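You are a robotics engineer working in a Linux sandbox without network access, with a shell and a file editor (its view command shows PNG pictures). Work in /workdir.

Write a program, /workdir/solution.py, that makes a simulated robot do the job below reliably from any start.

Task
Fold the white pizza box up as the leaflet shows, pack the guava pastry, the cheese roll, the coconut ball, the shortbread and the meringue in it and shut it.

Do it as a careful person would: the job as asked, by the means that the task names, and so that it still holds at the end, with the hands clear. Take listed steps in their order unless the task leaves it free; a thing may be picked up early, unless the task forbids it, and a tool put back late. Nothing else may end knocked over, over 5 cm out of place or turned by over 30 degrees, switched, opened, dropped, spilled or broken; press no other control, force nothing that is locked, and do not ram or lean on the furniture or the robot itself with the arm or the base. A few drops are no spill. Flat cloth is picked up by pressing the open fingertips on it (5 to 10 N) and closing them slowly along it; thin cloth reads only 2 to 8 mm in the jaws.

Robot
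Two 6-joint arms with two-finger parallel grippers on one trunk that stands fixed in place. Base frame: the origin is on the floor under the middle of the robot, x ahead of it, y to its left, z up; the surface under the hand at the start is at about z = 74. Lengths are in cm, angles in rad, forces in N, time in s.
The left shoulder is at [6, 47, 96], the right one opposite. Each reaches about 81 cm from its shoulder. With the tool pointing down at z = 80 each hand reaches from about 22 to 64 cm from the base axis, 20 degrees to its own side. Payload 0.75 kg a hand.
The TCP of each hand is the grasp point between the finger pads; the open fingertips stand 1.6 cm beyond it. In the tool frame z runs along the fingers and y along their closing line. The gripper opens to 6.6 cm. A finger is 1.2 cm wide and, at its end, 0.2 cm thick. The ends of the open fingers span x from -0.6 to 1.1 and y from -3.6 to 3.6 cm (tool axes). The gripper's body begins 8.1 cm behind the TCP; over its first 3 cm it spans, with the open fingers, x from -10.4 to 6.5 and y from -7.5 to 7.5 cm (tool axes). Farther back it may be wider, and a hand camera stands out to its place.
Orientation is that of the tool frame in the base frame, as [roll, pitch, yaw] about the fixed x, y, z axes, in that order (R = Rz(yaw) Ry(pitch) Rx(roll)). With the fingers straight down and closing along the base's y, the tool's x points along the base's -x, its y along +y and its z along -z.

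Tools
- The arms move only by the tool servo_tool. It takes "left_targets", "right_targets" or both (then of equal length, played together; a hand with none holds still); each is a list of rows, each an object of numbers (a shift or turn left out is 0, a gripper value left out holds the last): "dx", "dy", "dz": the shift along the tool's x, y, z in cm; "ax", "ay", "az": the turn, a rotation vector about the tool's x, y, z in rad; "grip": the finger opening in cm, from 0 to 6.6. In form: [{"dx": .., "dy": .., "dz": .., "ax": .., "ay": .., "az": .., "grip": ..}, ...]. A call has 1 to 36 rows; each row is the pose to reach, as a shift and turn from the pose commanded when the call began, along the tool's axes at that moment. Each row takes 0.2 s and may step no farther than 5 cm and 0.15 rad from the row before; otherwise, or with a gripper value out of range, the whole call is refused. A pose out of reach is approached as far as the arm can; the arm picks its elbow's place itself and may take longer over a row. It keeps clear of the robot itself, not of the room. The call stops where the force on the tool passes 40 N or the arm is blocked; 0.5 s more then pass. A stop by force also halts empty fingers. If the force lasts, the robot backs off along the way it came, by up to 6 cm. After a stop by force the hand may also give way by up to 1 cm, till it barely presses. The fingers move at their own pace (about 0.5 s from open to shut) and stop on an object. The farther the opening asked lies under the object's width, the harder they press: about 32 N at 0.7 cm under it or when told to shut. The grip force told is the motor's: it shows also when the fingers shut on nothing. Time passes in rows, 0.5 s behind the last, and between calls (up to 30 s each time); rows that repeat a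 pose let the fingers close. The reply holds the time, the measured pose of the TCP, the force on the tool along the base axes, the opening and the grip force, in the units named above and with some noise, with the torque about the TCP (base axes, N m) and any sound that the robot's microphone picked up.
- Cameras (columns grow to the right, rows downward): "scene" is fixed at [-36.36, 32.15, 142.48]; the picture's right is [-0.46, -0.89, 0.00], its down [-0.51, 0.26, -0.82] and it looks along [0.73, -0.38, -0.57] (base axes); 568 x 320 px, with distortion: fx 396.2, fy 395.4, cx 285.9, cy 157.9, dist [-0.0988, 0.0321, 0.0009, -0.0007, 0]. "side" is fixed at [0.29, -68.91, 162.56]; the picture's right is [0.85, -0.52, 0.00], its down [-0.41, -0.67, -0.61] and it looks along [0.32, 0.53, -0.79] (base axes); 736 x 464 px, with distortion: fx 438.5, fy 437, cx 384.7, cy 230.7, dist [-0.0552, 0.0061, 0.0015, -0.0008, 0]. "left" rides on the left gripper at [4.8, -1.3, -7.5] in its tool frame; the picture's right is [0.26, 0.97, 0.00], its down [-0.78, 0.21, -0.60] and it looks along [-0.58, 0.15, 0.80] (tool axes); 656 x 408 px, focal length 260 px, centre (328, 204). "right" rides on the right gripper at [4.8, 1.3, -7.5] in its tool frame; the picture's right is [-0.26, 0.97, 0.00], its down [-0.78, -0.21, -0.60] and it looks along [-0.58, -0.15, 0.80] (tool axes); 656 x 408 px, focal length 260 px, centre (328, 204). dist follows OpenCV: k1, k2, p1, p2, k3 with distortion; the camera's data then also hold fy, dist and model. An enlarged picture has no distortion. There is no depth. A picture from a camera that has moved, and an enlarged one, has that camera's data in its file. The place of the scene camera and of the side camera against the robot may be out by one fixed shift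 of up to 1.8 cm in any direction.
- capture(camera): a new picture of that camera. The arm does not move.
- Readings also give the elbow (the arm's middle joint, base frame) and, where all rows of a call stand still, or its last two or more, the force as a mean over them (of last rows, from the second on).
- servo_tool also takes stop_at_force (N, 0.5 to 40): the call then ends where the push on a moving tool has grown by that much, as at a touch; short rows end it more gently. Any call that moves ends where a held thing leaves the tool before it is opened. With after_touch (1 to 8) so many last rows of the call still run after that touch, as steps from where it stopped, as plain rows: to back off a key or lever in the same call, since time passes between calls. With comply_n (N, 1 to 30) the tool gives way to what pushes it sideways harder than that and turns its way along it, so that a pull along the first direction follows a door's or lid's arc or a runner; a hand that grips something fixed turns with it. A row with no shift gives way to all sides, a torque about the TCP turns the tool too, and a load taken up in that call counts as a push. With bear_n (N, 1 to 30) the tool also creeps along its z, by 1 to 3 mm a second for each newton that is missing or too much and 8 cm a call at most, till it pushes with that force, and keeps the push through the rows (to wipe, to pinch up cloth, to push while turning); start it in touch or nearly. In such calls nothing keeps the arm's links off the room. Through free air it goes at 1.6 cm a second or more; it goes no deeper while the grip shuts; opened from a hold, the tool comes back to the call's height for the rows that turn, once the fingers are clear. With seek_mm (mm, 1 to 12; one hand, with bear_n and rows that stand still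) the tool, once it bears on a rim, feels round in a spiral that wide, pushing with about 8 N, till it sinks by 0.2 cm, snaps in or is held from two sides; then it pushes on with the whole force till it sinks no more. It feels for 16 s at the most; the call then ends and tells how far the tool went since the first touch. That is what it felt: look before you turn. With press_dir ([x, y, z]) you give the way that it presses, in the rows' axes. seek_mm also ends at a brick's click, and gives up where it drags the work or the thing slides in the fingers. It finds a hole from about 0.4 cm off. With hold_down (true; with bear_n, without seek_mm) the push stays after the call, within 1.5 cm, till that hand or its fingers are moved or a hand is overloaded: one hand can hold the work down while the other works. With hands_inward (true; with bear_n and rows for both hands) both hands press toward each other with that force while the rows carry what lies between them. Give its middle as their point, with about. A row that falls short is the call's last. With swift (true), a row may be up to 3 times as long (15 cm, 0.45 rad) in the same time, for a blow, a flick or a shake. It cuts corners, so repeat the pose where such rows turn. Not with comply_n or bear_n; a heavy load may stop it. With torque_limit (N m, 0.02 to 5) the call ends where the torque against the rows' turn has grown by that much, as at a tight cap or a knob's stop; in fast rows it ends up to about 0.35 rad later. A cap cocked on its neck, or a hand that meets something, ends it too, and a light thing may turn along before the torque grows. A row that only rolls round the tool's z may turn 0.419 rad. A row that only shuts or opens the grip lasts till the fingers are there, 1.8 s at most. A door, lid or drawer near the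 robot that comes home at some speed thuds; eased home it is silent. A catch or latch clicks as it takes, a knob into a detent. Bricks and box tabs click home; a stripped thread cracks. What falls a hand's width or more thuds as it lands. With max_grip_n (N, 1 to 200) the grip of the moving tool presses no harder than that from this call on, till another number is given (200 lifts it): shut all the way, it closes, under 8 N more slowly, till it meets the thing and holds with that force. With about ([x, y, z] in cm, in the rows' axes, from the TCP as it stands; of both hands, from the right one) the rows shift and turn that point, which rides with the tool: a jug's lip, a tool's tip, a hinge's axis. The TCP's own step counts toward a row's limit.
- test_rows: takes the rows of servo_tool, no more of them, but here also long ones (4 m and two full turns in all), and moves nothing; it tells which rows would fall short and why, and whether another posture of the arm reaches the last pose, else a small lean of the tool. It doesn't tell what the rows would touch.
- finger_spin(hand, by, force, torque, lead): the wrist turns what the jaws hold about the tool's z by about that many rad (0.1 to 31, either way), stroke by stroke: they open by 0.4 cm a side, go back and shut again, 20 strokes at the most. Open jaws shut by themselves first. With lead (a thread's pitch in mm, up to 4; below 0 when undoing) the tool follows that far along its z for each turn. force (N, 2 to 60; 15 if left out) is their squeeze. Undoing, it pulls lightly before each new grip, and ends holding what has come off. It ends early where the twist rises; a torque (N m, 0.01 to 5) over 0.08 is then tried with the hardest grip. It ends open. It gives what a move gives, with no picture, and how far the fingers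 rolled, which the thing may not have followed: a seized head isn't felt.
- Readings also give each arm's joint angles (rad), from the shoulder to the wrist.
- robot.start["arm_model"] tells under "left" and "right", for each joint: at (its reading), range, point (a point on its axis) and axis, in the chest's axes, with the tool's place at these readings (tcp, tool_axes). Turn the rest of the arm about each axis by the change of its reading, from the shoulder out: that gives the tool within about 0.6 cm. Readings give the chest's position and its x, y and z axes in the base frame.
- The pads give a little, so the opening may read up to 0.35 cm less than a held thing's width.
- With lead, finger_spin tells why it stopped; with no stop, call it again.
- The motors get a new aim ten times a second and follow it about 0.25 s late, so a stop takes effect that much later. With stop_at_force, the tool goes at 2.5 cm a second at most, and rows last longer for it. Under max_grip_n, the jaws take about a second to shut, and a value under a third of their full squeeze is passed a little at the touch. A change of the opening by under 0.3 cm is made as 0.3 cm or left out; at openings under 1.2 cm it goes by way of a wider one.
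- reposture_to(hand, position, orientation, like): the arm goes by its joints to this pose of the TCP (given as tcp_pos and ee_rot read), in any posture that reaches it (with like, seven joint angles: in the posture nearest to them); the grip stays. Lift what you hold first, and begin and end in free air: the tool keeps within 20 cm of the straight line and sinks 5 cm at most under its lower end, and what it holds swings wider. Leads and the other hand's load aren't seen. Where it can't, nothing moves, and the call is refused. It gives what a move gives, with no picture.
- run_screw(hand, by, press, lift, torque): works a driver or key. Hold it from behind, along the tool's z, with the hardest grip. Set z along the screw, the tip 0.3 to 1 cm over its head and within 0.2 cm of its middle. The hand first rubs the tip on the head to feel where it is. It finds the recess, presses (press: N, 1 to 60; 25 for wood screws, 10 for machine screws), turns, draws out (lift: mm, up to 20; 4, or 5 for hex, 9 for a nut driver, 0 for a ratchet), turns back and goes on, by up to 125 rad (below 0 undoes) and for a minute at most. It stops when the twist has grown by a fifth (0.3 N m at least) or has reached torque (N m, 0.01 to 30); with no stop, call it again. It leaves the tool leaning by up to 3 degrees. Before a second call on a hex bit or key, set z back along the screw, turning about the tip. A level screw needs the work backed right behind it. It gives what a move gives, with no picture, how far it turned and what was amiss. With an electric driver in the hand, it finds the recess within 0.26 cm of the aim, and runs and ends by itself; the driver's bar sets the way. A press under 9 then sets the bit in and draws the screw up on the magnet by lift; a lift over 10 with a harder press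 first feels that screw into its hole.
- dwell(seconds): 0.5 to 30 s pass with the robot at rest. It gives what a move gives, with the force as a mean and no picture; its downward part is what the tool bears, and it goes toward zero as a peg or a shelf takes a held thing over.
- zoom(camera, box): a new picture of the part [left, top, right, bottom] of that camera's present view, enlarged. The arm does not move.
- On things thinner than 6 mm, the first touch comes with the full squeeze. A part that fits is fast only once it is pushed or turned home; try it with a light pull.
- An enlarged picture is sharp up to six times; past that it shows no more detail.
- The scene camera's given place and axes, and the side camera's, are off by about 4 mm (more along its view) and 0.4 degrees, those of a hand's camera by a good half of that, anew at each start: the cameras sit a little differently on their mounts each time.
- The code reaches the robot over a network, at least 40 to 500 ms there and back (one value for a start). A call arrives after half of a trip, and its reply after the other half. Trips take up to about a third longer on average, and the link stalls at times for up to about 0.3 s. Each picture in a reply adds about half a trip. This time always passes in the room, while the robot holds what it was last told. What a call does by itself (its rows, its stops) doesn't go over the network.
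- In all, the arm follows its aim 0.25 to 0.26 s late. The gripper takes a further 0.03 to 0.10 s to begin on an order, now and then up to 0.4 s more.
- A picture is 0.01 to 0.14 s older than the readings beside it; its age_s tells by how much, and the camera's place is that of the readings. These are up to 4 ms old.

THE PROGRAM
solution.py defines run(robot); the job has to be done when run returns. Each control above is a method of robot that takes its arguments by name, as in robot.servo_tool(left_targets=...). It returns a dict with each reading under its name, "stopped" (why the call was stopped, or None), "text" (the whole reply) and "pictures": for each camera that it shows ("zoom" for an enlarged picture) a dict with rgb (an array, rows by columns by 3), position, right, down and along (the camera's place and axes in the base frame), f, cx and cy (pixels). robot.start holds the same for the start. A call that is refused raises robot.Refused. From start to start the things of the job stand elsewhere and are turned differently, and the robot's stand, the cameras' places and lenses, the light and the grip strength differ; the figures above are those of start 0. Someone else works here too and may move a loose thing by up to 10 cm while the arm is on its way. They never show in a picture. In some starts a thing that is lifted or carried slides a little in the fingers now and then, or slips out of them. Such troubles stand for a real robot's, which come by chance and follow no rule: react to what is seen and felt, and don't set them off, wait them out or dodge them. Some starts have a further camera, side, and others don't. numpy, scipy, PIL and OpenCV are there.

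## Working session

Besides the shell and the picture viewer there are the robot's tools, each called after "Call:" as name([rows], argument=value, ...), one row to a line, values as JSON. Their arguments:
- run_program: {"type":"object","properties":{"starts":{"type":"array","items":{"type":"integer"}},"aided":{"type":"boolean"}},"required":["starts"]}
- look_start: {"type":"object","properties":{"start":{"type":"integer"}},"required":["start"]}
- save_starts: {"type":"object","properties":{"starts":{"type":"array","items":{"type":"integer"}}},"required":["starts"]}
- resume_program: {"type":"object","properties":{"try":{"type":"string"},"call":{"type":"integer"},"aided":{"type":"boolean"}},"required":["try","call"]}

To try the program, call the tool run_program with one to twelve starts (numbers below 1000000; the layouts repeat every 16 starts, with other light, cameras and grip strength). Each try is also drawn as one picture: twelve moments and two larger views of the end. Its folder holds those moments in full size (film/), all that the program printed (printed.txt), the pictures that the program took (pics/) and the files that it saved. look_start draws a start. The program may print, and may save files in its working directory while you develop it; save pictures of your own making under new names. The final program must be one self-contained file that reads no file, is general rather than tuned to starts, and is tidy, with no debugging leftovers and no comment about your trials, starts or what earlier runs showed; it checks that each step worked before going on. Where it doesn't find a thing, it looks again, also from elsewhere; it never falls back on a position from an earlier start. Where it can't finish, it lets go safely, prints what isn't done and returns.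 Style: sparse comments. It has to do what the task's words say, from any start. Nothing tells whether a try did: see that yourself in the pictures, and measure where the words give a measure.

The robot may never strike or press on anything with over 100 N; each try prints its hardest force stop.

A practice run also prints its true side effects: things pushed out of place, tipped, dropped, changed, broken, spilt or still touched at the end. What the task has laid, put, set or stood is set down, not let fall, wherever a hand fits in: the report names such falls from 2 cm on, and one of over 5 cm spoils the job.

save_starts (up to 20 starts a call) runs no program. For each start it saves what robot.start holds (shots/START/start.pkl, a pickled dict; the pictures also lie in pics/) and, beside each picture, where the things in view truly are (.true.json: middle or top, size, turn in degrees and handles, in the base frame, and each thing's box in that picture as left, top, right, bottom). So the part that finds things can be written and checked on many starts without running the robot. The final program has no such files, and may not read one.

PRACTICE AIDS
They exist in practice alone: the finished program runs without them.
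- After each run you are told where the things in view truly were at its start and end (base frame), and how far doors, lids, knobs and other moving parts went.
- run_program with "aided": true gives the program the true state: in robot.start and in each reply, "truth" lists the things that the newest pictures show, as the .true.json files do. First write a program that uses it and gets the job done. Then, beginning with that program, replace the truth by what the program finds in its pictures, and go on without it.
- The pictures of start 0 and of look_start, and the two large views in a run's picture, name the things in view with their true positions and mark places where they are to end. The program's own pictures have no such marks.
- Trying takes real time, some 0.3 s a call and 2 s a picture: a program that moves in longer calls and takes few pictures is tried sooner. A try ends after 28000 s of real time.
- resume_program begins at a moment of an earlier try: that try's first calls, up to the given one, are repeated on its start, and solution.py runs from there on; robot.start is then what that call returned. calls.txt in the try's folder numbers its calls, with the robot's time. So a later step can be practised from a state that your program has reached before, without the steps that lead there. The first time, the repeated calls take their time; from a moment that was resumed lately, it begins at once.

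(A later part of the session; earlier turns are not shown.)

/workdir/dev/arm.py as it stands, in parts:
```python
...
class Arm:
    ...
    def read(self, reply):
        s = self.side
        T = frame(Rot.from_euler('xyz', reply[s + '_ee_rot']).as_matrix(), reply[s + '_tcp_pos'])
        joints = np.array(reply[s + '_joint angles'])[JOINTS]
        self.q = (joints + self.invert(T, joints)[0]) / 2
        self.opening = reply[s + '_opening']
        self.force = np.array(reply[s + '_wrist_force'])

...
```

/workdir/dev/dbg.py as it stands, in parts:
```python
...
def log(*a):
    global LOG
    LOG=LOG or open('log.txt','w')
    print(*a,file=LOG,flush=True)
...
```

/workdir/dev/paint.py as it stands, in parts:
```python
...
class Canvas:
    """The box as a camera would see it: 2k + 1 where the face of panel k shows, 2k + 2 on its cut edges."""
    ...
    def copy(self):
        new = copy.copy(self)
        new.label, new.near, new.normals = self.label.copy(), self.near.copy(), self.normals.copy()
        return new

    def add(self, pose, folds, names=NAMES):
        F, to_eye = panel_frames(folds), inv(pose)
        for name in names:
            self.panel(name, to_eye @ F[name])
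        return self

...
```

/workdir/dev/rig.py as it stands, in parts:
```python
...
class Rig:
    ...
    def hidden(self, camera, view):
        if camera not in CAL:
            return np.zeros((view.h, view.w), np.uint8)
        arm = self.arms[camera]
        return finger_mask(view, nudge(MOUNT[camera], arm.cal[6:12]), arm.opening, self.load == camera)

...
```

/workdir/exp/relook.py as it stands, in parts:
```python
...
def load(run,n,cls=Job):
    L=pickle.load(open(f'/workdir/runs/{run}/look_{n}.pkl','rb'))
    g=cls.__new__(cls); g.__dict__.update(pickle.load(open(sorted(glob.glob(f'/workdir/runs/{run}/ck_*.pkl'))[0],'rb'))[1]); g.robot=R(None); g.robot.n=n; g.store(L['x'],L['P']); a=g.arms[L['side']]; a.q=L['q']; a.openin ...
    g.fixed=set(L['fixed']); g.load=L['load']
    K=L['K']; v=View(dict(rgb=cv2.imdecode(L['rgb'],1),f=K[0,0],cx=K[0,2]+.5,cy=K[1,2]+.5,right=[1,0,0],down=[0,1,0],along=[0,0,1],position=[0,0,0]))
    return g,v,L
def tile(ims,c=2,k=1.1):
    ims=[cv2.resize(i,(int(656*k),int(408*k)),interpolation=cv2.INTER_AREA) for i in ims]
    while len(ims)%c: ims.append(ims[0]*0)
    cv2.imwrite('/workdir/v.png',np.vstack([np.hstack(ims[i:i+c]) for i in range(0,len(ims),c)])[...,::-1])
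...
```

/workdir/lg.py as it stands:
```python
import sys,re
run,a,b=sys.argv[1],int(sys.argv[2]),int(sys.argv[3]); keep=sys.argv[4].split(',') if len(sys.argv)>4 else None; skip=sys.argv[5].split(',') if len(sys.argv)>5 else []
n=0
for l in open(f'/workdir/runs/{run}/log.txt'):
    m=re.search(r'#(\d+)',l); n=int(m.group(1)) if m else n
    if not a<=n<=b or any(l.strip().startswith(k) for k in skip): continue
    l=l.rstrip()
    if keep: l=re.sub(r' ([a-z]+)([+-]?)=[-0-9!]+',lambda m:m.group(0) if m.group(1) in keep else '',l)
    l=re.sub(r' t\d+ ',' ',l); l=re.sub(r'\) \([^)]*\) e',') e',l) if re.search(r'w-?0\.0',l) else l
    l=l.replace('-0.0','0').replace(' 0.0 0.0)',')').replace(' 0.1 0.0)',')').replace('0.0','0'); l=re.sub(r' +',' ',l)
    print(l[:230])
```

```bash
cd /workdir; cat >> dev/paint.py <<'E'


def balanced(view, blur=1.0):
    """The picture scaled so that the white card reads 1 in each colour."""
    rgb = cv2.GaussianBlur(view.rgb.astype(np.float32), (0, 0), blur)
    low = rgb.min(2)
    bright = (low > np.percentile(low, 90)) & (low < 250)
    return rgb / np.maximum(np.median(rgb[bright], 0) if bright.sum() > 500 else np.full(3, 255.0), 60)


def ramp(x, low, high):
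    return np.clip((x - low) / (high - low), 0, 1)


class Evidence:
    """What a picture says for and against a painted box, by its colours and its sharp edges."""

    def __init__(self, view, hidden):
        self.K, self.shape = view.K, hidden.shape
        rgb = balanced(view, 0.8)
        r, g, b = np.moveaxis(rgb, 2, 0)
        shown = 1 - hidden.astype(np.float32)
        lit = ramp(rgb.max(2), 0.1, 0.25)
        teal, brown = ramp((g - r) / (g + 0.05), 0.08, 0.2), ramp((r - b) / (r + 0.05), 0.15, 0.3)
        card = ramp(rgb.min(2), 0.25, 0.4) * (1 - teal) * (1 - brown)
        self.face = np.float32(shown * (0.5 * card - lit * np.maximum(teal, brown)))
        self.cut = np.float32(shown * (2 * lit * brown - lit * teal))
        tone = np.log(r + 0.15)
        dx, dy = (np.int16(cv2.Sobel(tone, cv2.CV_32F, *k) * 250) for k in ((1, 0), (0, 1)))
        step = np.hypot(dx, dy) / 1000 * 1.4
        beside = cv2.dilate(card, np.ones((5, 5), np.uint8)) * shown
        self.edge = np.float32((cv2.Canny(dx, dy, 25, 40, L2gradient=True) > 0) * ramp(step, 0.02, 0.15) * beside)
        self.lack = np.float32(shown * cv2.dilate(lit, np.ones((3, 3), np.uint8)) * (1 - np.minimum(1, 3 * spread(self.edge))))


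def spread(edges):
    return cv2.GaussianBlur(edges, (0, 0), 1.5) * 3.8
E
cat > exp/ev1.py <<'E'
import sys; sys.path[:0]=['/workdir/dev','/workdir/exp']
from relook import *
from paint import *
D={(d['run'][-2:],d['n']):d for d in pickle.load(open('/workdir/exp/ds2.pkl','rb'))}
ims=[]
for a in sys.argv[1:]:
    r,n=a.split('@'); d=D[r,int(n)]; g,v,L=load(d['run'],d['n']); t=time.time(); E=Evidence(v,g.hidden(d['side'],v)); t1=time.time()
    C=Canvas(v.K,E.shape).add(g.eye(d['side'],v,g.x),d['full']); print(t1-t,time.time()-t1,{k:round(x) for k,x in d['full'].items() if abs(x)>2})
    f=np.dstack([128+E.cut*60,128+E.face*120,128+E.face*120]).clip(0,255); f=f*(1-E.edge[...,None])+E.edge[...,None]*[0,0,255]
    pal=np.random.RandomState(1).randint(60,255,(32,3)); pal[0]=0; pal[2::2]=[255,160,0]
    ims+=[v.rgb,f.astype(np.uint8),pal[C.label].astype(np.uint8)]
tile(ims,3,1)
E
python3 exp/ev1.py 36@297 38@124 38@138 35@225
```

```text
0.11264252662658691 0.0064051151275634766 {'front': 89, 'top': 89, 'inner': 90, 'side+': 89, 'fear+': 90, 'bear+': 66, 'side-': 89, 'fear-': 90, 'bear-': 65, 'wing-': 35}
0.07544898986816406 0.004672050476074219 {'front': 18, 'top': 76, 'side+': 68, 'fear+': 62, 'bear+': 64, 'side-': 72, 'fear-': 67, 'bear-': 64}
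0.06621432304382324 0.0036187171936035156 {'front': 17, 'top': 76, 'side+': 79, 'fear+': 61, 'bear+': 64, 'side-': 81, 'fear-': 67, 'bear-': 64}
0.05889153480529785 0.003902912139892578 {'front': 48, 'top': 70, 'inner': 18, 'back': -3, 'side+': 81, 'fear+': 79, 'bear+': 65, 'side-': 69, 'fear-': 75, 'bear-': 63}
```

View /workdir/v.png

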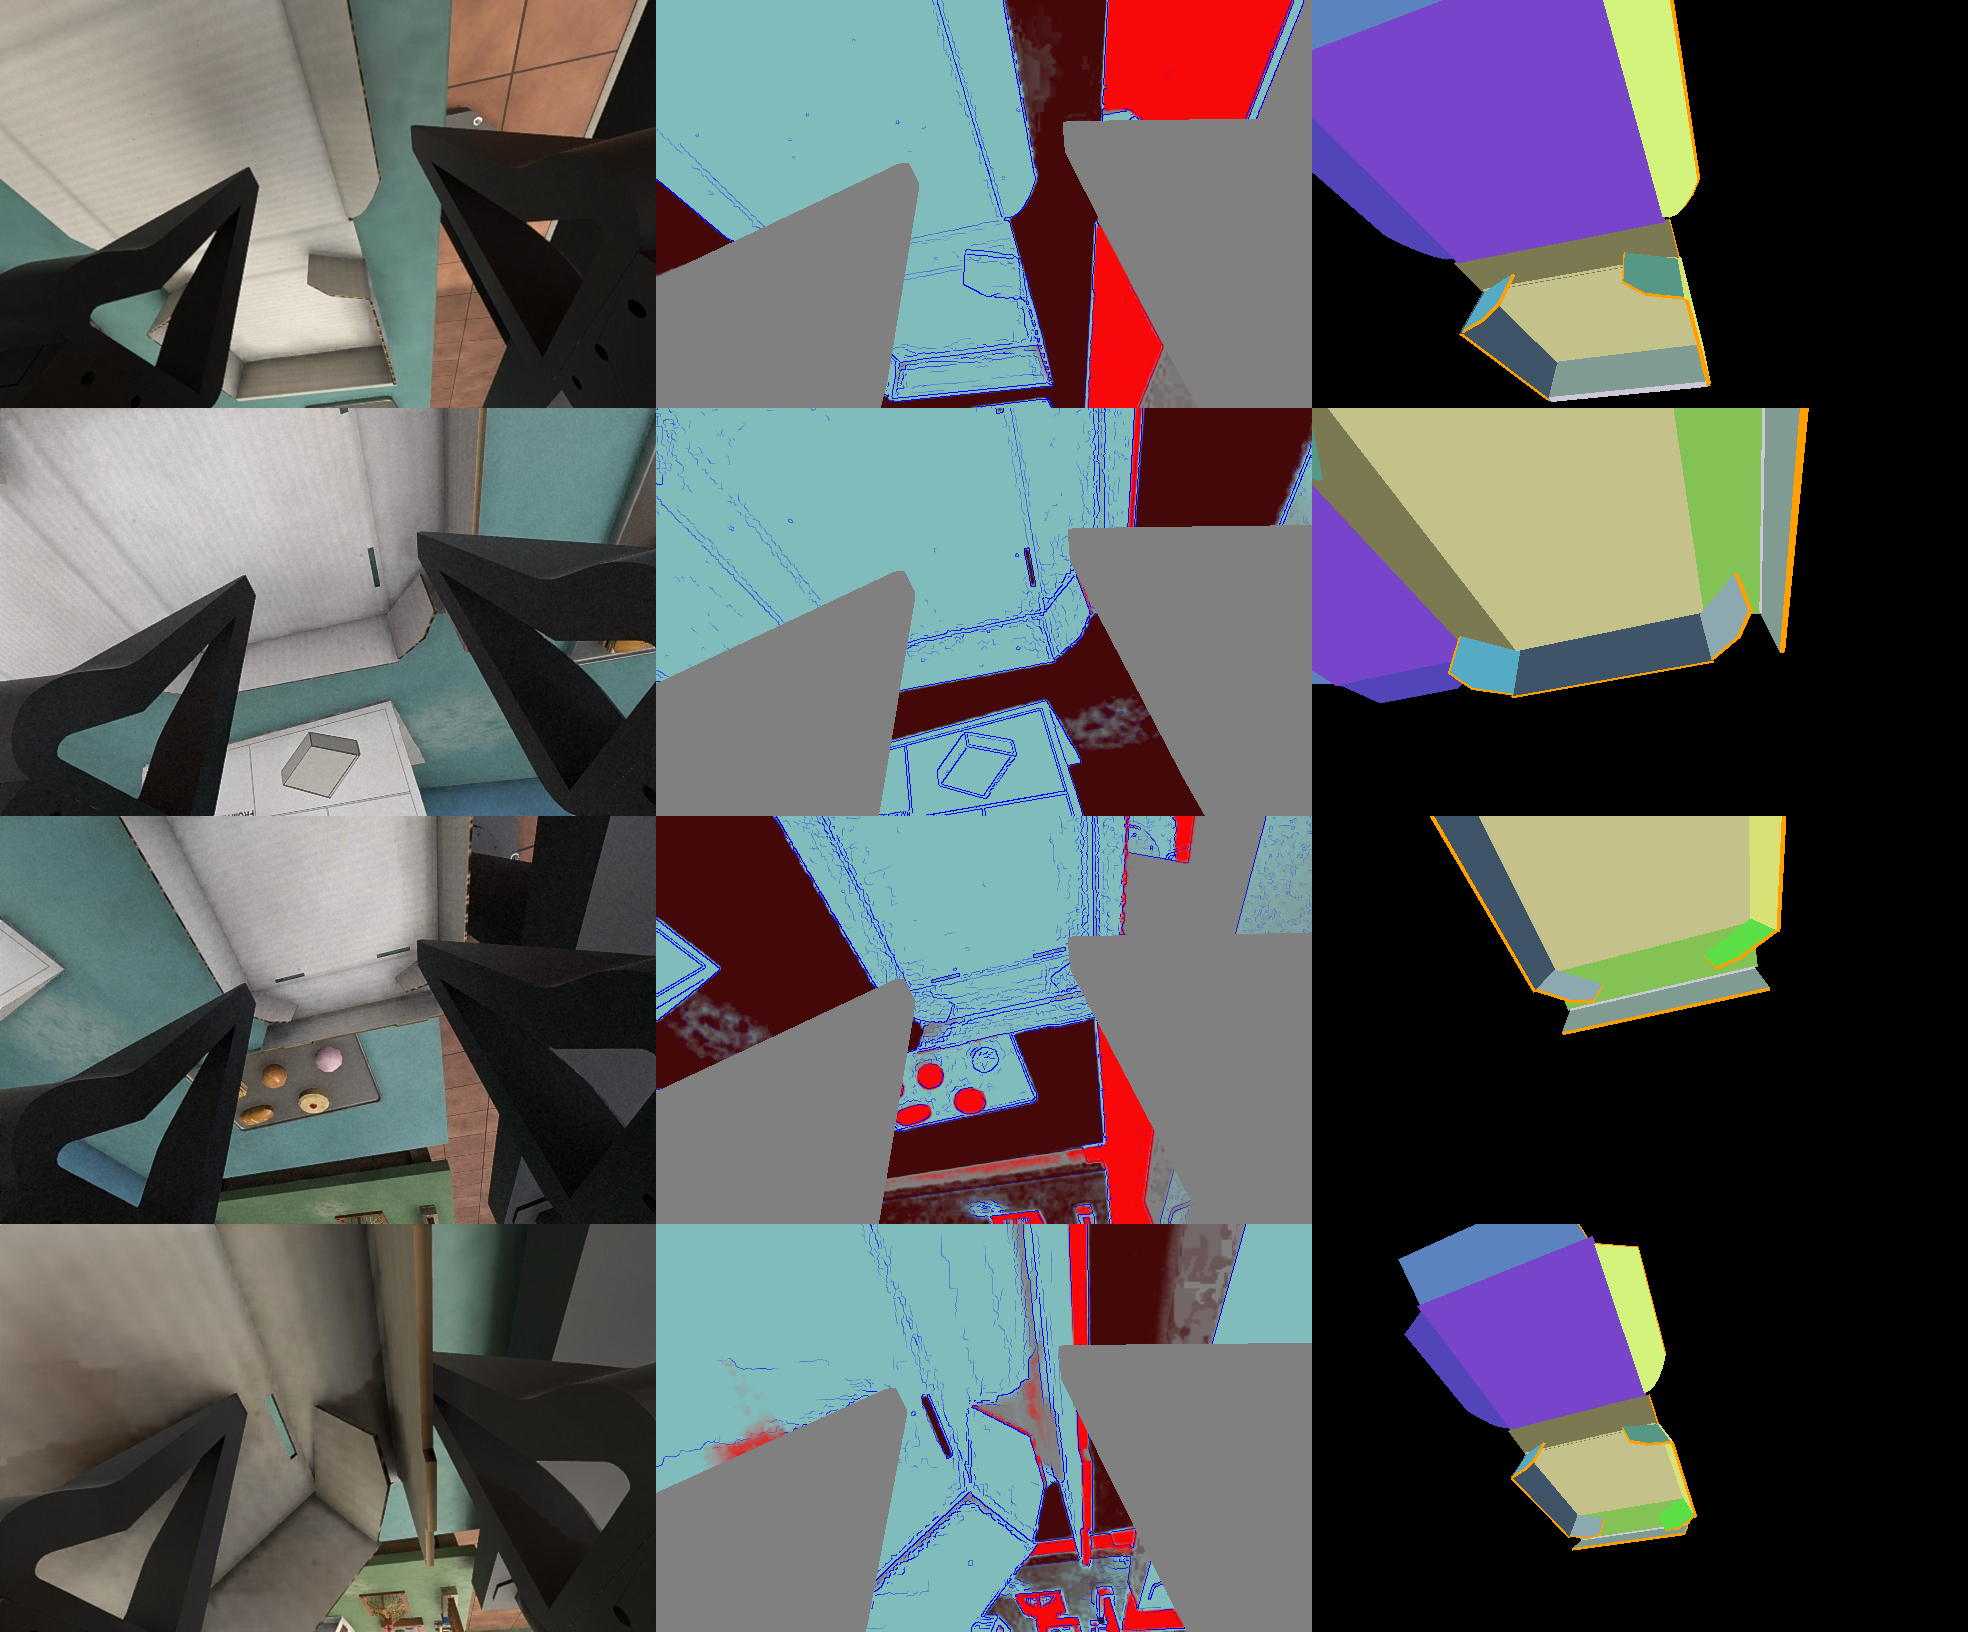

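```bash
cd /workdir; python3 lg.py 051_start35 215 232 front,top,inner | cut -c1-210; sed -n '218,230p' runs/051_start35/calls.txt | cut -c1-150; ls runs/051_start35/pics | grep -E "^(22[0-9])" 
```

```text
squeeze #215 r (4.5 11.7 4.1) (4.5 7.0 2.7) e(0.5 1.9 2.3) F(5 5 -4) w4.92/31 box(35.9 -19.1 -3.0 7.2 40) inner=37 front=89 top=96
squeeze #216 r (4.4 11.7 4.1) (4.5 7.0 2.6) e(0.5 1.9 2.2) F(6 6 -4) w4.92/31 box(35.8 -19.1 -3.0 7.2 40) inner=37 front=89 top=96
squeeze #217 r (4.8 11.9 3.8) (4.8 7.0 3.4) e(0.8 2.0 3.0) F(-5 -6 1) w4.92/31 box(36.2 -18.1 -2.0 9.0 52.0) inner=38 front=89 top=96
squeeze #218 r (4.4 11.7 4.1) (4.5 7.0 2.7) e(0.5 1.9 2.3) F(6 5 -5) w4.92/31 box(35.9 -19.2 -3.0 7.3 40) inner=38 front=89 top=96
squeeze #219 r (4.4 11.7 4.1) (4.5 7.0 2.7) e(0.5 2.0 2.3) F(5 6 -4) w4.92/31 box(35.9 -19.2 -3.0 7.3 40) inner=38 front=89 top=96
squeeze #220 r (4.8 11.8 3.8) (4.8 6.9 3.3) e(0.8 1.9 3.0) F(-5 -6 1) w4.92/31 box(36.2 -18.2 -2.0 9.0 52.0) inner=38 front=89 top=96
free #222 r (4.2 13.3 12.5) (4.2 6.7 12.2) e(0.2 1.1 2.1) F(1 0 -5) w6.60/0 box(35.6 -18.4 -3.0 17.9 51.0) inner=18 front=49 top=74
 NO r #225 n37 s00 u1 at(35.3 -19.5 -2.3) off(-7.7 3.4 -89.3) front=62!48 top=71 inner=38!18
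 NO r #225 n74 s0.31 u6 at(32.5 -19.6 -0.6) off(-10.5 3.3 -87.6) front=64!48 top=36!70 inner=76!18
 NO r #225 n121 s0.13 u2 at(45.2 10 0.9) off(2.2 32.9 -86.1) front=67!48 top=74!70 inner=54!18
 NO r #227 n29 s02 u1 at(33.4 -39.5 -13.7) off(7.5 -3.1 -14.7) front=89!48 top=85!70 inner=95!18
 ok r #229 n235 s1.00 u3 at(33.4 -51.5 -7.8) off(-0.4 -0.9 -0.8) front=42 top=72 inner=20
sprung #229 r (-2.6 36.5 30.3) (-1.7 30 30.2) e(-0.2 -0.3 1.2) F(-5 -6 -3) w6.60/0 box(33.8 -50.6 -7.0) inner=18 top=70 front=44 heard: thud
 ok r #231 n138 s0.76 u1 at(33.3 -51.3 -7.8) off(-0.5 -0.7 -0.8) inner=18
218 577.9 s servo_tool
219 579.4 s servo_tool
220 581.1 s servo_tool
221 582.6 s servo_tool
222 584.8 s servo_tool
223 588.1 s servo_tool
224 592.4 s servo_tool
225 592.6 s capture
226 606.5 s servo_tool
227 606.7 s capture
228 611.2 s servo_tool
229 611.4 s capture
230 617.8 s servo_tool
```

```bash
cd /workdir
python3 - <<'E'
import re
s=open('dev/paint.py').read()
s=s[:s.index('class Evidence')]+'''class Evidence:
    """What a picture says for and against a painted box, by its colours and its sharp edges."""

    def __init__(self, view, hidden):
        self.K, self.shape = view.K, hidden.shape
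        rgb = balanced(view, 0.8)
        r, g, b = np.moveaxis(rgb, 2, 0)
        shown = 1 - hidden.astype(np.float32)
        lit = ramp(rgb.max(2), 0.1, 0.25)
        teal, brown = ramp((g - r) / (g + 0.05), 0.08, 0.2), ramp((r - b) / (r + 0.05), 0.15, 0.3)
        card = ramp(rgb.min(2), 0.25, 0.4) * (1 - teal) * (1 - brown)
        self.face = np.float32(shown * (0.3 * card - lit * np.maximum(teal, 0.5 * brown)))
        self.cut = np.float32(shown * lit * (2 * brown - teal))
        dx, dy = (np.int16(cv2.Sobel(np.log(r + 0.15), cv2.CV_32F, *k) * 350) for k in ((1, 0), (0, 1)))
        beside = cv2.dilate(card, np.ones((5, 5), np.uint8)) * shown
        edge = np.float32((cv2.Canny(dx, dy, 45, 70, L2gradient=True) > 0) * ramp(np.hypot(dx, dy, dtype=float), 45, 200) * beside)
        self.spots = np.flatnonzero(edge > 0.05)
        self.weights = edge.ravel()[self.spots]
        self.shown = np.float32(shown * cv2.dilate(lit, np.ones((3, 3), np.uint8)))
        self.lack = self.shown * (1 - np.minimum(1, 2.5 * spread(edge)))

    def weigh(self, canvas):
        """A score, and the share of the painted edges that the picture bears out."""
        label, n = canvas.label, canvas.normals
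        sharp = 0.5 * ramp(1 - n @ n.T, 0.05, 0.5)
        sharp[::2] = sharp[:, ::2] = 0.4
        sharp[0] = sharp[:, 0] = 1
        border = np.zeros(self.shape, np.uint8)
        border[:-1, :-1] = (label[:-1, :-1] != label[1:, :-1]) | (label[:-1, :-1] != label[:-1, 1:])
        at, flat = np.flatnonzero(border.view(bool)), label.ravel()
        due = sharp[flat[at], np.where(flat[at + 1] != flat[at], flat[at + 1], flat[at + self.shape[1]])]
        met = np.minimum(1, spread(np.float32(border)).ravel()[self.spots])
        lack = due @ self.lack.ravel()[at]
        faces = label & 1
        area = cv2.sumElems(cv2.copyTo(self.face, faces))[0] + cv2.sumElems(cv2.copyTo(self.cut, label * (1 - faces)))[0]
        score = self.weights @ (met - 0.5 * (1 - met) * faces.ravel()[self.spots]) - lack + 0.1 * area
        return score, 1 - lack / max(1.0, due @ self.shown.ravel()[at])


def spread(edges):
    return cv2.GaussianBlur(edges, (7, 7), 1.5) * 3.8
'''
open('dev/paint.py','w').write(s)
E
cat > exp/ev2.py <<'E'
# score curves at the pose fitted with the true folds
import sys; sys.path[:0]=['/workdir/dev','/workdir/exp']
from relook import *
from paint import *
D={(d['run'][-2:],d['n']):d for d in pickle.load(open('/workdir/exp/ds2.pkl','rb'))}
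def truefit(d):
    g,v,L=load(d['run'],d['n']); x=g.x.copy(); x[FOLD]=[d['full'][n] for n in FOLDS]; P=g.P.copy(); P[FOLD,:]=0; P[:,FOLD]=0; P[FOLD,FOLD]=np.eye(14)*.3
    f=g.fit(d['side'],v,x,P,(24,16,10,6,4,3)); return g,v,L,f
if __name__=='__main__':
  for a in sys.argv[1:]:
    r,n,name=a.split('@'); d=D[r,int(n)]; g,v,L,f=truefit(d); E=Evidence(v,g.hidden(d['side'],v)); t=time.time()
    A=range(0,100,4); S=np.array([E.weigh(Canvas(v.K,E.shape).add(f['pose'],{**d['full'],name:a})) for a in A])
    print(a,'true',round(d['full'][name]),'best',A[S[:,0].argmax()],'share',S[S[:,0].argmax(),1].round(2),'ms',round((time.time()-t)*40,1),' '.join(f'{s:.0f}' for s in (S[:,0]-S[:,0].max())/10))
E
python3 exp/ev2.py 36@241@wing- 36@297@wing- 36@320@wing+ 36@341@flap 36@339@flap 46@305@wing- 46@326@wing- 46@295@wing- 38@124@front 38@138@front 32@249@front 37@261@front 34@189@front 38@124@top 38@124@inner
```

```text
36@241@wing- true 0 best 0 share 0.98 ms 4.9 0 -1 -3 -7 -10 -17 -33 -55 -59 -62 -65 -68 -72 -78 -84 -89 -94 -98 -102 -107 -111 -101 -113 -114 -115
36@297@wing- true 35 best 36 share 0.98 ms 5.1 -80 -74 -81 -80 -80 -78 -71 -52 -15 0 -17 -58 -67 -73 -78 -83 -87 -92 -98 -99 -87 -85 -104 -112 -111
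36@320@wing+ true 83 best 80 share 0.85 ms 3.9 -128 -121 -130 -131 -130 -130 -128 -126 -122 -119 -114 -109 -102 -96 -88 -80 -71 -57 -35 -21 0 -12 -38 -49 -55
36@341@flap true 35 best 36 share 0.93 ms 3.4 -67 -73 -75 -76 -84 -86 -81 -60 -23 0 -11 -43 -85 -91 -96 -101 -104 -108 -112 -115 -119 -121 -111 -99 -109
36@339@flap true 35 best 24 share 0.92 ms 4.4 -26 -25 -23 -15 -4 -1 0 -0 -0 -1 -1 -1 -2 -2 -2 -3 -4 -9 -16 -26 -32 -34 -35 -35 -36
46@305@wing- true 29 best 28 share 0.97 ms 5.0 -72 -74 -74 -72 -68 -51 -21 0 -11 -39 -63 -68 -73 -79 -84 -90 -95 -101 -105 -90 -87 -99 -110 -108 -106
46@326@wing- true 82 best 84 share 0.97 ms 5.3 -194 -202 -210 -211 -211 -210 -208 -206 -203 -200 -195 -189 -182 -174 -166 -156 -146 -136 -125 -109 -50 0 -13 -42 -62
46@295@wing- true 6 best 8 share 0.99 ms 5.6 -4 -1 0 -2 -5 -14 -32 -50 -55 -57 -62 -66 -72 -78 -84 -90 -95 -99 -103 -108 -112 -104 -116 -118 -119
38@124@front true 18 best 20 share 0.85 ms 4.6 -72 -63 -59 -54 -29 0 -45 -48 -28 -44 -56 -65 -71 -97 -83 -113 -117 -112 -111 -115 -117 -117 -109 -86 -82
38@138@front true 17 best 16 share 0.85 ms 4.4 -25 -21 -14 -3 0 -1 -12 -26 -31 -36 -41 -36 -37 -28 -22 -50 -57 -59 -45 -32 -33 -41 -54 -69 -76
32@249@front true 35 best 96 share 0.75 ms 4.0 -136 -135 -133 -131 -127 -123 -118 -113 -105 -108 -106 -103 -100 -87 -61 -61 -41 -74 -78 -88 -86 -77 -50 -16 0
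37@261@front true 35 best 92 share 0.85 ms 3.9 -147 -147 -146 -143 -140 -137 -133 -127 -123 -123 -125 -117 -109 -108 -73 -68 -78 -102 -91 -70 -50 -23 -3 0 -25
34@189@front true 27 best 28 share 0.91 ms 3.4 -21 -18 -22 -22 -18 -9 -0 0 -16 -41 -55 -59 -63 -66 -65 -63 -58 -82 -86 -85 -90 -92 -75 -97 -105
38@124@top true 76 best 76 share 0.92 ms 4.6 -130 -135 -136 -137 -138 -142 -142 -141 -139 -136 -132 -127 -121 -114 -106 -96 -84 -69 -51 0 -18 -49 -41 -26 -26
38@124@inner true 1 best 4 share 0.83 ms 4.3 -29 0 -29 -34 -34 -34 -42 -54 -52 -53 -55 -53 -53 -52 -52 -52 -52 -51 -49 -48 -48 -46 -44 -28 -26
```

```bash
cd /workdir; cat dev/pastry.py dev/pack.py
```

```text
from scene import *

FOOT = 0.4
# name: (width, length, corner radius, (height, inset) of its outlines, colour)
PASTRIES = {'guava pastry': (4.8, 4.8, 0.5, ((0, 0.05), (1.0, 0), (1.7, 0.5), (2.1, 1.3)), 'golden'),
            'cheese roll': (2.9, 6.7, 1.2, ((0, 0.5), (0.5, 0.1), (1.0, 0), (1.7, 0.3), (2.2, 1.1)), 'golden'),
            'coconut ball': (3.8, 3.8, 1.9, ((0, 0.6), (0.6, 0.1), (1.2, 0), (1.9, 0.2), (2.5, 0.7), (2.9, 1.5)), 'golden'),
            'shortbread': (5.2, 5.2, 2.6, ((0, 0.05), (1.1, 0.05), (1.5, 0.3)), 'golden'),
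            'meringue': (4.2, 4.2, 2.1, ((0, 0.3), (0.6, 0.05), (1.4, 0.5), (3.0, 2.0)), 'pink')}
COMPASS = np.array([(np.cos(a), np.sin(a)) for a in (np.arange(24) + 0.5) * np.pi / 12])


def pastry_points(name, place):
    width, length, radius, outlines, _ = PASTRIES[name]
    half, rings = np.array([width, length]) / 2, []
    for z, inset in outlines:
        r = max(radius - inset, 0)
        rings.append(np.c_[np.sign(COMPASS) * (half - inset - r) + r * COMPASS, np.full(len(COMPASS), z)])
    return apply(frame(rv(UP * place[2]), (*place[:2], TABLE + FOOT)), np.vstack(rings))


def tints(view):
    """How golden and how pink each pixel is."""
    r, g, b = np.moveaxis(np.log(cv2.GaussianBlur(view.rgb.astype(np.float32), (0, 0), 1.0) + 12), 2, 0)
    return {'golden': g - b + 0.3 * np.maximum(r - g, 0), 'pink': r + b - 2 * g + 0.12 * (g - 5.5)}, r - g, g


def outlines(tint, hidden, levels, contrast):
    """Outlines of patches that stand out from their surroundings, each cut at about half its height."""
    for level in levels:
        mask = cv2.morphologyEx((tint > level).astype(np.uint8), cv2.MORPH_OPEN, np.ones((3, 3), np.uint8))
        for contour in cv2.findContours(mask & ~hidden, cv2.RETR_LIST, cv2.CHAIN_APPROX_NONE)[0]:
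            if not -30000 < cv2.contourArea(contour, True) < -150:
                continue
            inside = cv2.fillConvexPoly(np.zeros_like(mask), cv2.convexHull(contour), 1)
            near, far = (cv2.dilate(inside, np.ones((k, k), np.uint8)) > 0 for k in (5, 13))
            low, high = np.percentile(tint[far & ~near], 65), np.percentile(tint[inside > 0], 60)
            if high - low > contrast and 0.2 < (level - low) / (high - low) < 0.6 and (near & (hidden > 0)).sum() < 12:
                yield contour[:, 0], inside > 0


def spot_pastries(view, pose, hidden):
    """The pastries that a picture shows whole: name -> (x, y, turn, misfit)."""
    eye, level = pose[:3, 3], TABLE + FOOT + 1

    def flat(rays):
        return eye[:2] + rays[:, :2] * (level - eye[2]) / np.minimum(rays[:, 2:], -0.05)

    colours, red, bright = tints(view)
    hidden = np.pad(hidden[2:-2, 2:-2], 2, constant_values=1)
    terms, found = np.c_[COMPASS, np.ones(len(COMPASS))], {}
    for colour, levels, contrast in (('golden', np.arange(0.1, 0.7, 0.05), 0.14), ('pink', np.arange(-0.2, 0.16, 0.02), 0.05)):
        for contour, inside in outlines(colours[colour], hidden, levels, contrast):
            P = flat(view.rays(pose, contour))
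            reach, middle = (P @ COMPASS.T).max(0), P.mean(0)
            near = 12 < middle[0] < 78 and -60 < middle[1] < 44 and np.linalg.norm(middle - eye[:2]) < 1.5 * (eye[2] - level)
            warm = np.median(bright[inside]) > 4.4 and np.percentile(red[inside], 80) > 0.04
            if not (near and warm) or np.ptp(P, axis=0).max() > 10 or (colour == 'pink' and np.median(colours['golden'][inside]) > 0.26):
                continue
            fits = []
            for name, (width, length, radius, _, own) in PASTRIES.items():
                for turn in np.radians(np.arange(0, 1 if 2 * radius == length else 90 if width == length else 180, 3)) if own == colour else ():
                    off = reach - (flat(pastry_points(name, (*middle, turn)) - eye) @ COMPASS.T).max(0)
                    shift = terms.T @ off / (terms ** 2).sum(0)
                    fits.append((np.std(off - terms @ shift) + 0.5 * abs(shift[2]), name, *(middle + shift[:2]), turn))
            misfit, name, *place = min(fits)
            if misfit < min(0.42, found.get(name, [1])[-1]):
                found[name] = np.array([*place, misfit])
    return {n: p for n, p in found.items() if not any(q[3] < p[3] and np.linalg.norm((p - q)[:2]) < 2 for q in found.values())}
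from lid import *
from pastry import *

INSIDE = np.array([[-9.9, -8.5], [9.9, 7.7]])
PLACES = np.array([(x, y) for x in (-6.2, 0, 6.2) for y in (3.4, -4.2)])
SPOTS = np.stack(np.meshgrid(np.arange(-7.7, 7.8, 0.7), np.arange(-6.3, 5.7, 0.7)), -1).reshape(-1, 2)
LEANS = (0, 10, 18, 25, 31, 37, 43)
CARRYING, GENTLE = 6.0, 3.0


class Relief:
    """The heights of the box and the pastries, widened by a margin."""
    CELL, CORNER = 0.2, np.array([0.0, -100.0])

    def __init__(self, box, folds, pastries, margin):
        self.z = np.zeros((500, 800), np.float32)
        for name, F in list(panel_frames(folds).items())[1:]:
            poly, (n, d) = np.array(PANELS[name][3]), PRISMS[name]
            P = np.stack(np.meshgrid(*(np.arange(a, b, 0.12) for a, b in zip(poly.min(0), poly.max(0))), (-0.13, 0.13)), -1).reshape(-1, 3)
            P = apply(box @ F, P[(P @ n.T < d + 0.01).all(1)])
            np.maximum.at(self.z, self.cells(P), P[:, 2] - TABLE)
        for name, place in pastries.items():
            for ring in pastry_points(name, place).reshape(-1, len(COMPASS), 3):
                top = cv2.fillConvexPoly(np.zeros_like(self.z), np.c_[self.cells(ring)[::-1]].astype(np.int32), ring[0, 2] - TABLE + 0.5)
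                self.z = np.maximum(self.z, top)
        k = 2 * round(margin / self.CELL) + 1
        self.z = cv2.dilate(self.z, cv2.getStructuringElement(cv2.MORPH_ELLIPSE, (k, k)))
        self.z += margin * (self.z > 0)

    def cells(self, P):
        ij = np.clip(((P[..., :2] - self.CORNER) / self.CELL).round().astype(int), 0, np.array(self.z.shape) - 1)
        return ij[..., 0], ij[..., 1]

    def clears(self, P):
        return (P[..., 2] - TABLE > self.z[self.cells(P)]).all(-1)


def grasp(place, yaw, lean):
    """The hand's pose round a pastry, leaning back toward its camera."""
    R, rise = upright(yaw, lean, yaw + 180), 0.45 + 0.45 * np.sin(np.radians(lean))
    return frame(R, np.array([*place[:2], TABLE + FOOT + rise]) + 0.5 * R[:, 2] * [1, 1, 0])


def hand_points(T, opening):
    return apply(T, np.vstack([HULL[::2], fingers(opening)]))


class Packer(Shutter):
    def __init__(self, robot):
        super().__init__(robot)
        self.loose, self.packed, self.last, self.vacated = {}, {}, {}, []

    def pastries(self, but=None):
        B = self.box()
        inside = {n: np.r_[apply(B, [*p[:2], 0])[:2], p[2] + self.x[BOX][2]] for n, p in self.packed.items()}
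        return {n: p for n, p in {**self.loose, **inside}.items() if n != but}

    def reliefs(self, but):
        return [Relief(self.box(), self.folds, self.pastries(but), margin) for margin in (0.2, 0.5, 0.9)]

    def picks(self, side, name, lean, reliefs):
        """Yaws at which a hand can take a pastry, each with a cost."""
        width, length, radius = PASTRIES[name][:3]
        place, arm = self.loose[name], self.arms[side]
        period, found = 10 if 2 * radius == length else 90 if width == length else 180, {}
        for turn in range(0, 360, 10):
            yaw, askew = np.degrees(place[2]) + 90 + turn, min(turn % period, -turn % period)
            T = grasp(place, yaw, lean)
            room = askew <= 20 and arm.slack(T) > 0.8 and sum(r.clears(hand_points(T, min(WIDE, width + 1.8))) for r in reliefs)
            if room and self.reaches(side, T) and self.reaches(side, raised(T, CARRYING)):
                found[yaw] = 0.8 * (3 - room) + 0.3 * max(0, 3 - arm.slack(T)) + askew ** 2 / 300
        return found

    def puts(self, name, lean, reliefs):
        """Places and yaws at which a pastry can be let go in the box, cheapest first."""
        width, B, found = PASTRIES[name][0], self.box(), []
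        free = [p for p in PLACES if all(np.linalg.norm(p - q[:2]) > 3.5 for q in self.packed.values())]
        away = np.linalg.norm(SPOTS[:, None] - (free or PLACES), axis=2).min(1)
        spots = apply(B, np.c_[SPOTS, 0 * away]) * [1, 1, 0]
        for yaw in np.degrees(self.x[BOX][2]) + np.arange(0, 360, 15):
            body = pastry_points(name, (0, 0, np.radians(yaw - 90)))
            P = np.vstack([hand_points(grasp((0, 0), yaw, lean), width + 0.9), body + 0.1 * UP])
            flat = (body @ B[:3, :3])[:, :2]
            fits = np.flatnonzero(((SPOTS + flat.min(0) > INSIDE[0]) & (SPOTS + flat.max(0) < INSIDE[1])).all(1))
            for relief, cost in zip(reliefs, (3, 0.7, 0)):
                fits = fits[relief.clears(spots[fits, None] + P[P[:, 2] < TABLE + 15])]
                found += [(cost + 0.6 * away[i] ** 1.5, spots[i], yaw) for i in fits]
        return sorted(found, key=lambda f: f[0])

    def first_put(self, side, lean, puts):
        """The cheapest of these puts that a hand reaches."""
        for cost, spot, yaw in puts:
            T = grasp(spot, yaw, lean)
            slack = self.arms[side].slack(T)
            if slack > 1.2 and self.reaches(side, T) and self.reaches(side, raised(T, CARRYING)):
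                return cost + (0.08 * min(slack, 12) if side == 'left' else 0.8), spot, yaw
        return None

    def plan_carry(self, name, relay=None):
        """The best hand, lean and yaw to take a pastry with, and where and at what yaw to put it."""
        reliefs, plans = self.reliefs(name), []
        for lean in LEANS:
            if plans and min(p[0] for p in plans) < 0.07 * lean:
                break
            picks = {side: self.picks(side, name, lean, reliefs) for side in CAL}
            if relay is not None:
                puts = [(0, relay, yaw) for yaw in range(0, 360, 15)
                        if reliefs[1].clears(np.vstack([hand_points(grasp(relay, yaw, lean), WIDE), pastry_points(name, (*relay, np.radians(yaw - 90)))]))]
            else:
                puts = self.puts(name, lean, reliefs) if any(picks.values()) else []
            for side in filter(picks.get, CAL):
                put = self.first_put(side, lean, puts)
                if put:
                    more, yaw = min((c + abs((y - put[2] + 180) % 360 - 180) / 200, y) for y, c in picks[side].items())
                    plans.append((put[0] + more + 0.07 * lean, side, lean, yaw, *put[1:]))
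        return min(plans, key=lambda p: p[0])[1:] if plans else None

    def spot(self, side, view=None):
        """Note the pastries that a hand's camera shows, in the box or outside it."""
        view = view or self.shot(side)
        seen = spot_pastries(view, self.arms[side].camera(), self.hidden(side, view))
        for name, place in list(seen.items()):
            known = [n for n, p in self.pastries().items() if np.linalg.norm(place[:2] - p[:2]) < 2]
            if place[3] > 0.22 and known:
                if name not in known:
                    del seen[name]
                continue
            for other, p in self.pastries().items():
                if other == name or np.linalg.norm(place[:2] - p[:2]) < 2:
                    self.loose.pop(other, None), self.packed.pop(other, None)
            P = apply(inv(self.box()), pastry_points(name, place))[:, :2]
            if ((P > INSIDE[0] - 0.6) & (P < INSIDE[1] + 0.6)).all():
                self.packed[name] = np.r_[P.mean(0), place[2] - self.x[BOX][2]]
            else:
                self.loose[name] = place[:3]
            self.last[name] = place[:2]
        self.note_seen(side, seen)
        return seen

    def note_seen(self, side, seen):
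        pass

    def look_at(self, side, point, turn=0.0, distance=31.0):
        """Point a hand's camera at a place on the table, if the arm can."""
        x, y = np.array(point) - self.arms[side].point[1][:2]
        yaw = np.degrees(np.arctan2(y, x))
        for lean in (0, 12, 24):
            R = upright(yaw + turn, lean, yaw + 180)
            T = frame(R, np.array([*point, TABLE]) - R @ (MOUNT[side][:3, 3] - TIP + distance * np.array([-0.29, -0.04 * MOUNT[side][1, 3], 0.96])))
            if self.arms[side].slack(T) > 3 and self.reaches(side, T):
                self.use(side)
                self.hop(side, T, WIDE, 18)
                return True
        return False

    def find_pastries(self):
        """Look over the table, and in and round the box, until every pastry is accounted for."""
        middle = self.x[BOX][:2]
        places = [('left', p) for n, p in self.last.items() if n not in self.pastries()]
        places += [('left', p) for p in ((40, 20), (47, 11), (32, 20), (56, 18), middle + [0, 13])]
        places += [('right', middle + d) for d in ((0, 0), (-2, 12), (14, 4), (16, -14), (-4, -22))]
        for turn, distance in ((0, 31), (70, 27), (-70, 24)):
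            for side, point in places:
                if len(self.pastries()) == len(PASTRIES):
                    return
                if self.look_at(side, point, turn, distance):
                    self.spot(side)

    def close_in(self, side, name, lean, yaw, trust):
        """Stand over a pastry and measure it. Gives the pose to grasp it in, or None if it isn't there."""
        first = self.loose[name]
        period = np.pi / (1 + (name == 'guava pastry')) if 2 * PASTRIES[name][2] != PASTRIES[name][1] else 1e-3

        def aim():
            turned = (self.loose[name][2] - first[2] + period / 2) % period - period / 2
            return grasp(self.loose[name], yaw + np.degrees(turned), lean), abs(turned)

        for back in (9.0, 4.8, 9.0):
            self.hop(side, aim()[0] @ frame(p=[0, 0, -back]), WIDE, 8 * (back > 5))
            seen = name in self.spot(side)
            if not seen and back > 5 and not trust:
                self.loose.pop(name, None)
            if name not in self.loose or np.linalg.norm((self.loose[name] - first)[:2]) > 2 or aim()[1] > 0.3:
                return None
            if seen and back < 5:
                break
        return aim()[0]

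    def reach_down(self, side, above, T, opening=None):
        self.move(side, [(above, opening)], 2)
        self.learn(side)
        return self.move(side, [(above, opening), (T, opening)], 1.2)

    def set_down(self, side, T):
        arm = self.arms[side]
        self.reach_down(side, raised(T, 1.5), T)
        held = arm.opening > 1.2
        opening = min(WIDE, arm.opening + 0.9)
        self.note('down', side)
        self.move(side, [(T, opening)] * 3 + [(raised(T, 2), opening), (raised(T, CARRYING), opening)], 1.5)
        self.load = None
        return held

    def put_back(self):
        self.hop(self.load, raised(self.origin, CARRYING), None, CARRYING)
        self.set_down(self.load, self.origin)

    def carry(self, name, plan, trust, relay=False):
        side, lean, take, spot, yaw = plan
        arm, (width, length, *_) = self.arms[side], PASTRIES[name]
        self.use(side)
        T = self.close_in(side, name, lean, take, trust)
        if T is None or not self.reaches(side, T):
            return
        self.reach_down(side, T @ frame(p=[0, 0, -3.5]), T, min(WIDE, width + 1.8))
        self.move(side, [(T, 0)] * 11, max_grip_n=GENTLE)
        self.note('taken', side)
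        origin = self.loose.pop(name)
        if not 1.2 < arm.opening < min(6.3, width + 1.3):
            self.move(side, [(T, WIDE)] * 3 + [(raised(T, CARRYING), WIDE)])
            return
        self.move(side, [(raised(T, 1), 0), (raised(T, CARRYING), 0)], 1.5)
        self.load, self.origin = side, T
        for attempt in range(4):
            if arm.opening > 1.2:
                self.hop(side, self.above(side, raised(grasp(spot, yaw, lean), CARRYING), 6 * (attempt == 2)), None, CARRYING)
            self.note('carried', side)
            if arm.opening < 1.2:
                self.load = None
                return
            B = self.box()
            if not relay and not self.glance(side, drift=0.5):
                continue
            moved = np.linalg.norm(gap(B, self.box()) * [1, 1, 0, 0, 0, 10]) > 1.2
            if not moved:
                place = self.box() @ inv(B) @ grasp(spot, yaw, lean)
                if self.set_down(side, place) and not relay:
                    self.packed[name] = np.r_[apply(inv(B), [*spot[:2], 0])[:2], np.radians(yaw - 90) - self.x[BOX][2]]
                    self.vacated.append(origin[:2])
                self.hop(side, self.above(side, raised(place, CARRYING), 4), WIDE)
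                self.spot(side)
                return
            put = self.first_put(side, lean, self.puts(name, lean, self.reliefs(name)))
            if put is None:
                break
            _, spot, yaw = put
        self.put_back()
        self.park('left')
        self.overview()

    def check_packed(self):
        """Look into the box; a pastry that doesn't show there is looked for outside."""
        seen = set()
        for turn in (0, 60, -60):
            if seen != set(PASTRIES) and self.look_at('right', self.x[BOX][:2], turn, 29) and self.see():
                seen |= set(self.spot('right', self.seen[0]))
        doubtful = {n: self.packed.pop(n) for n in set(self.packed) - seen}
        self.find_pastries()
        self.packed.update({n: p for n, p in doubtful.items() if n not in self.pastries()})
        return not self.loose

    def pack(self):
        tries = dict.fromkeys(PASTRIES, 0)
        for _ in range(22):
            if len(self.packed) == len(PASTRIES) and self.check_packed():
                return
            self.find_pastries()
            shoulder = self.arms['left'].point[1][:2]
            names = sorted(self.loose, key=lambda n: -max(60, np.linalg.norm(self.loose[n][:2] - shoulder)) - PASTRIES[n][1] + 3 * tries[n])
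            name, plan = next(((n, p) for n in names for p in [self.plan_carry(n)] if p), (None, None))
            relay = plan is None
            if relay:
                spots = sorted(self.vacated, key=lambda p: np.linalg.norm(p - self.arms['right'].point[1][:2]))
                name, plan = next(((n, p) for n in names for s in spots[:3] if np.linalg.norm(s - self.loose[n][:2]) > 4
                                   for p in [self.plan_carry(n, s)] if p), (None, None))
            if plan is None:
                break
            self.note(f'plan {name} {plan[:2]} {plan[2]:.0f} {plan[4]:.0f} {np.round(plan[3][:2], 1)}')
            self.carry(name, plan, tries[name] % 2 == 1, relay)
            tries[name] += 1
        if len(self.packed) < len(PASTRIES):
            raise Unfinished('not packed: ' + ', '.join(n for n in PASTRIES if n not in self.packed))
```

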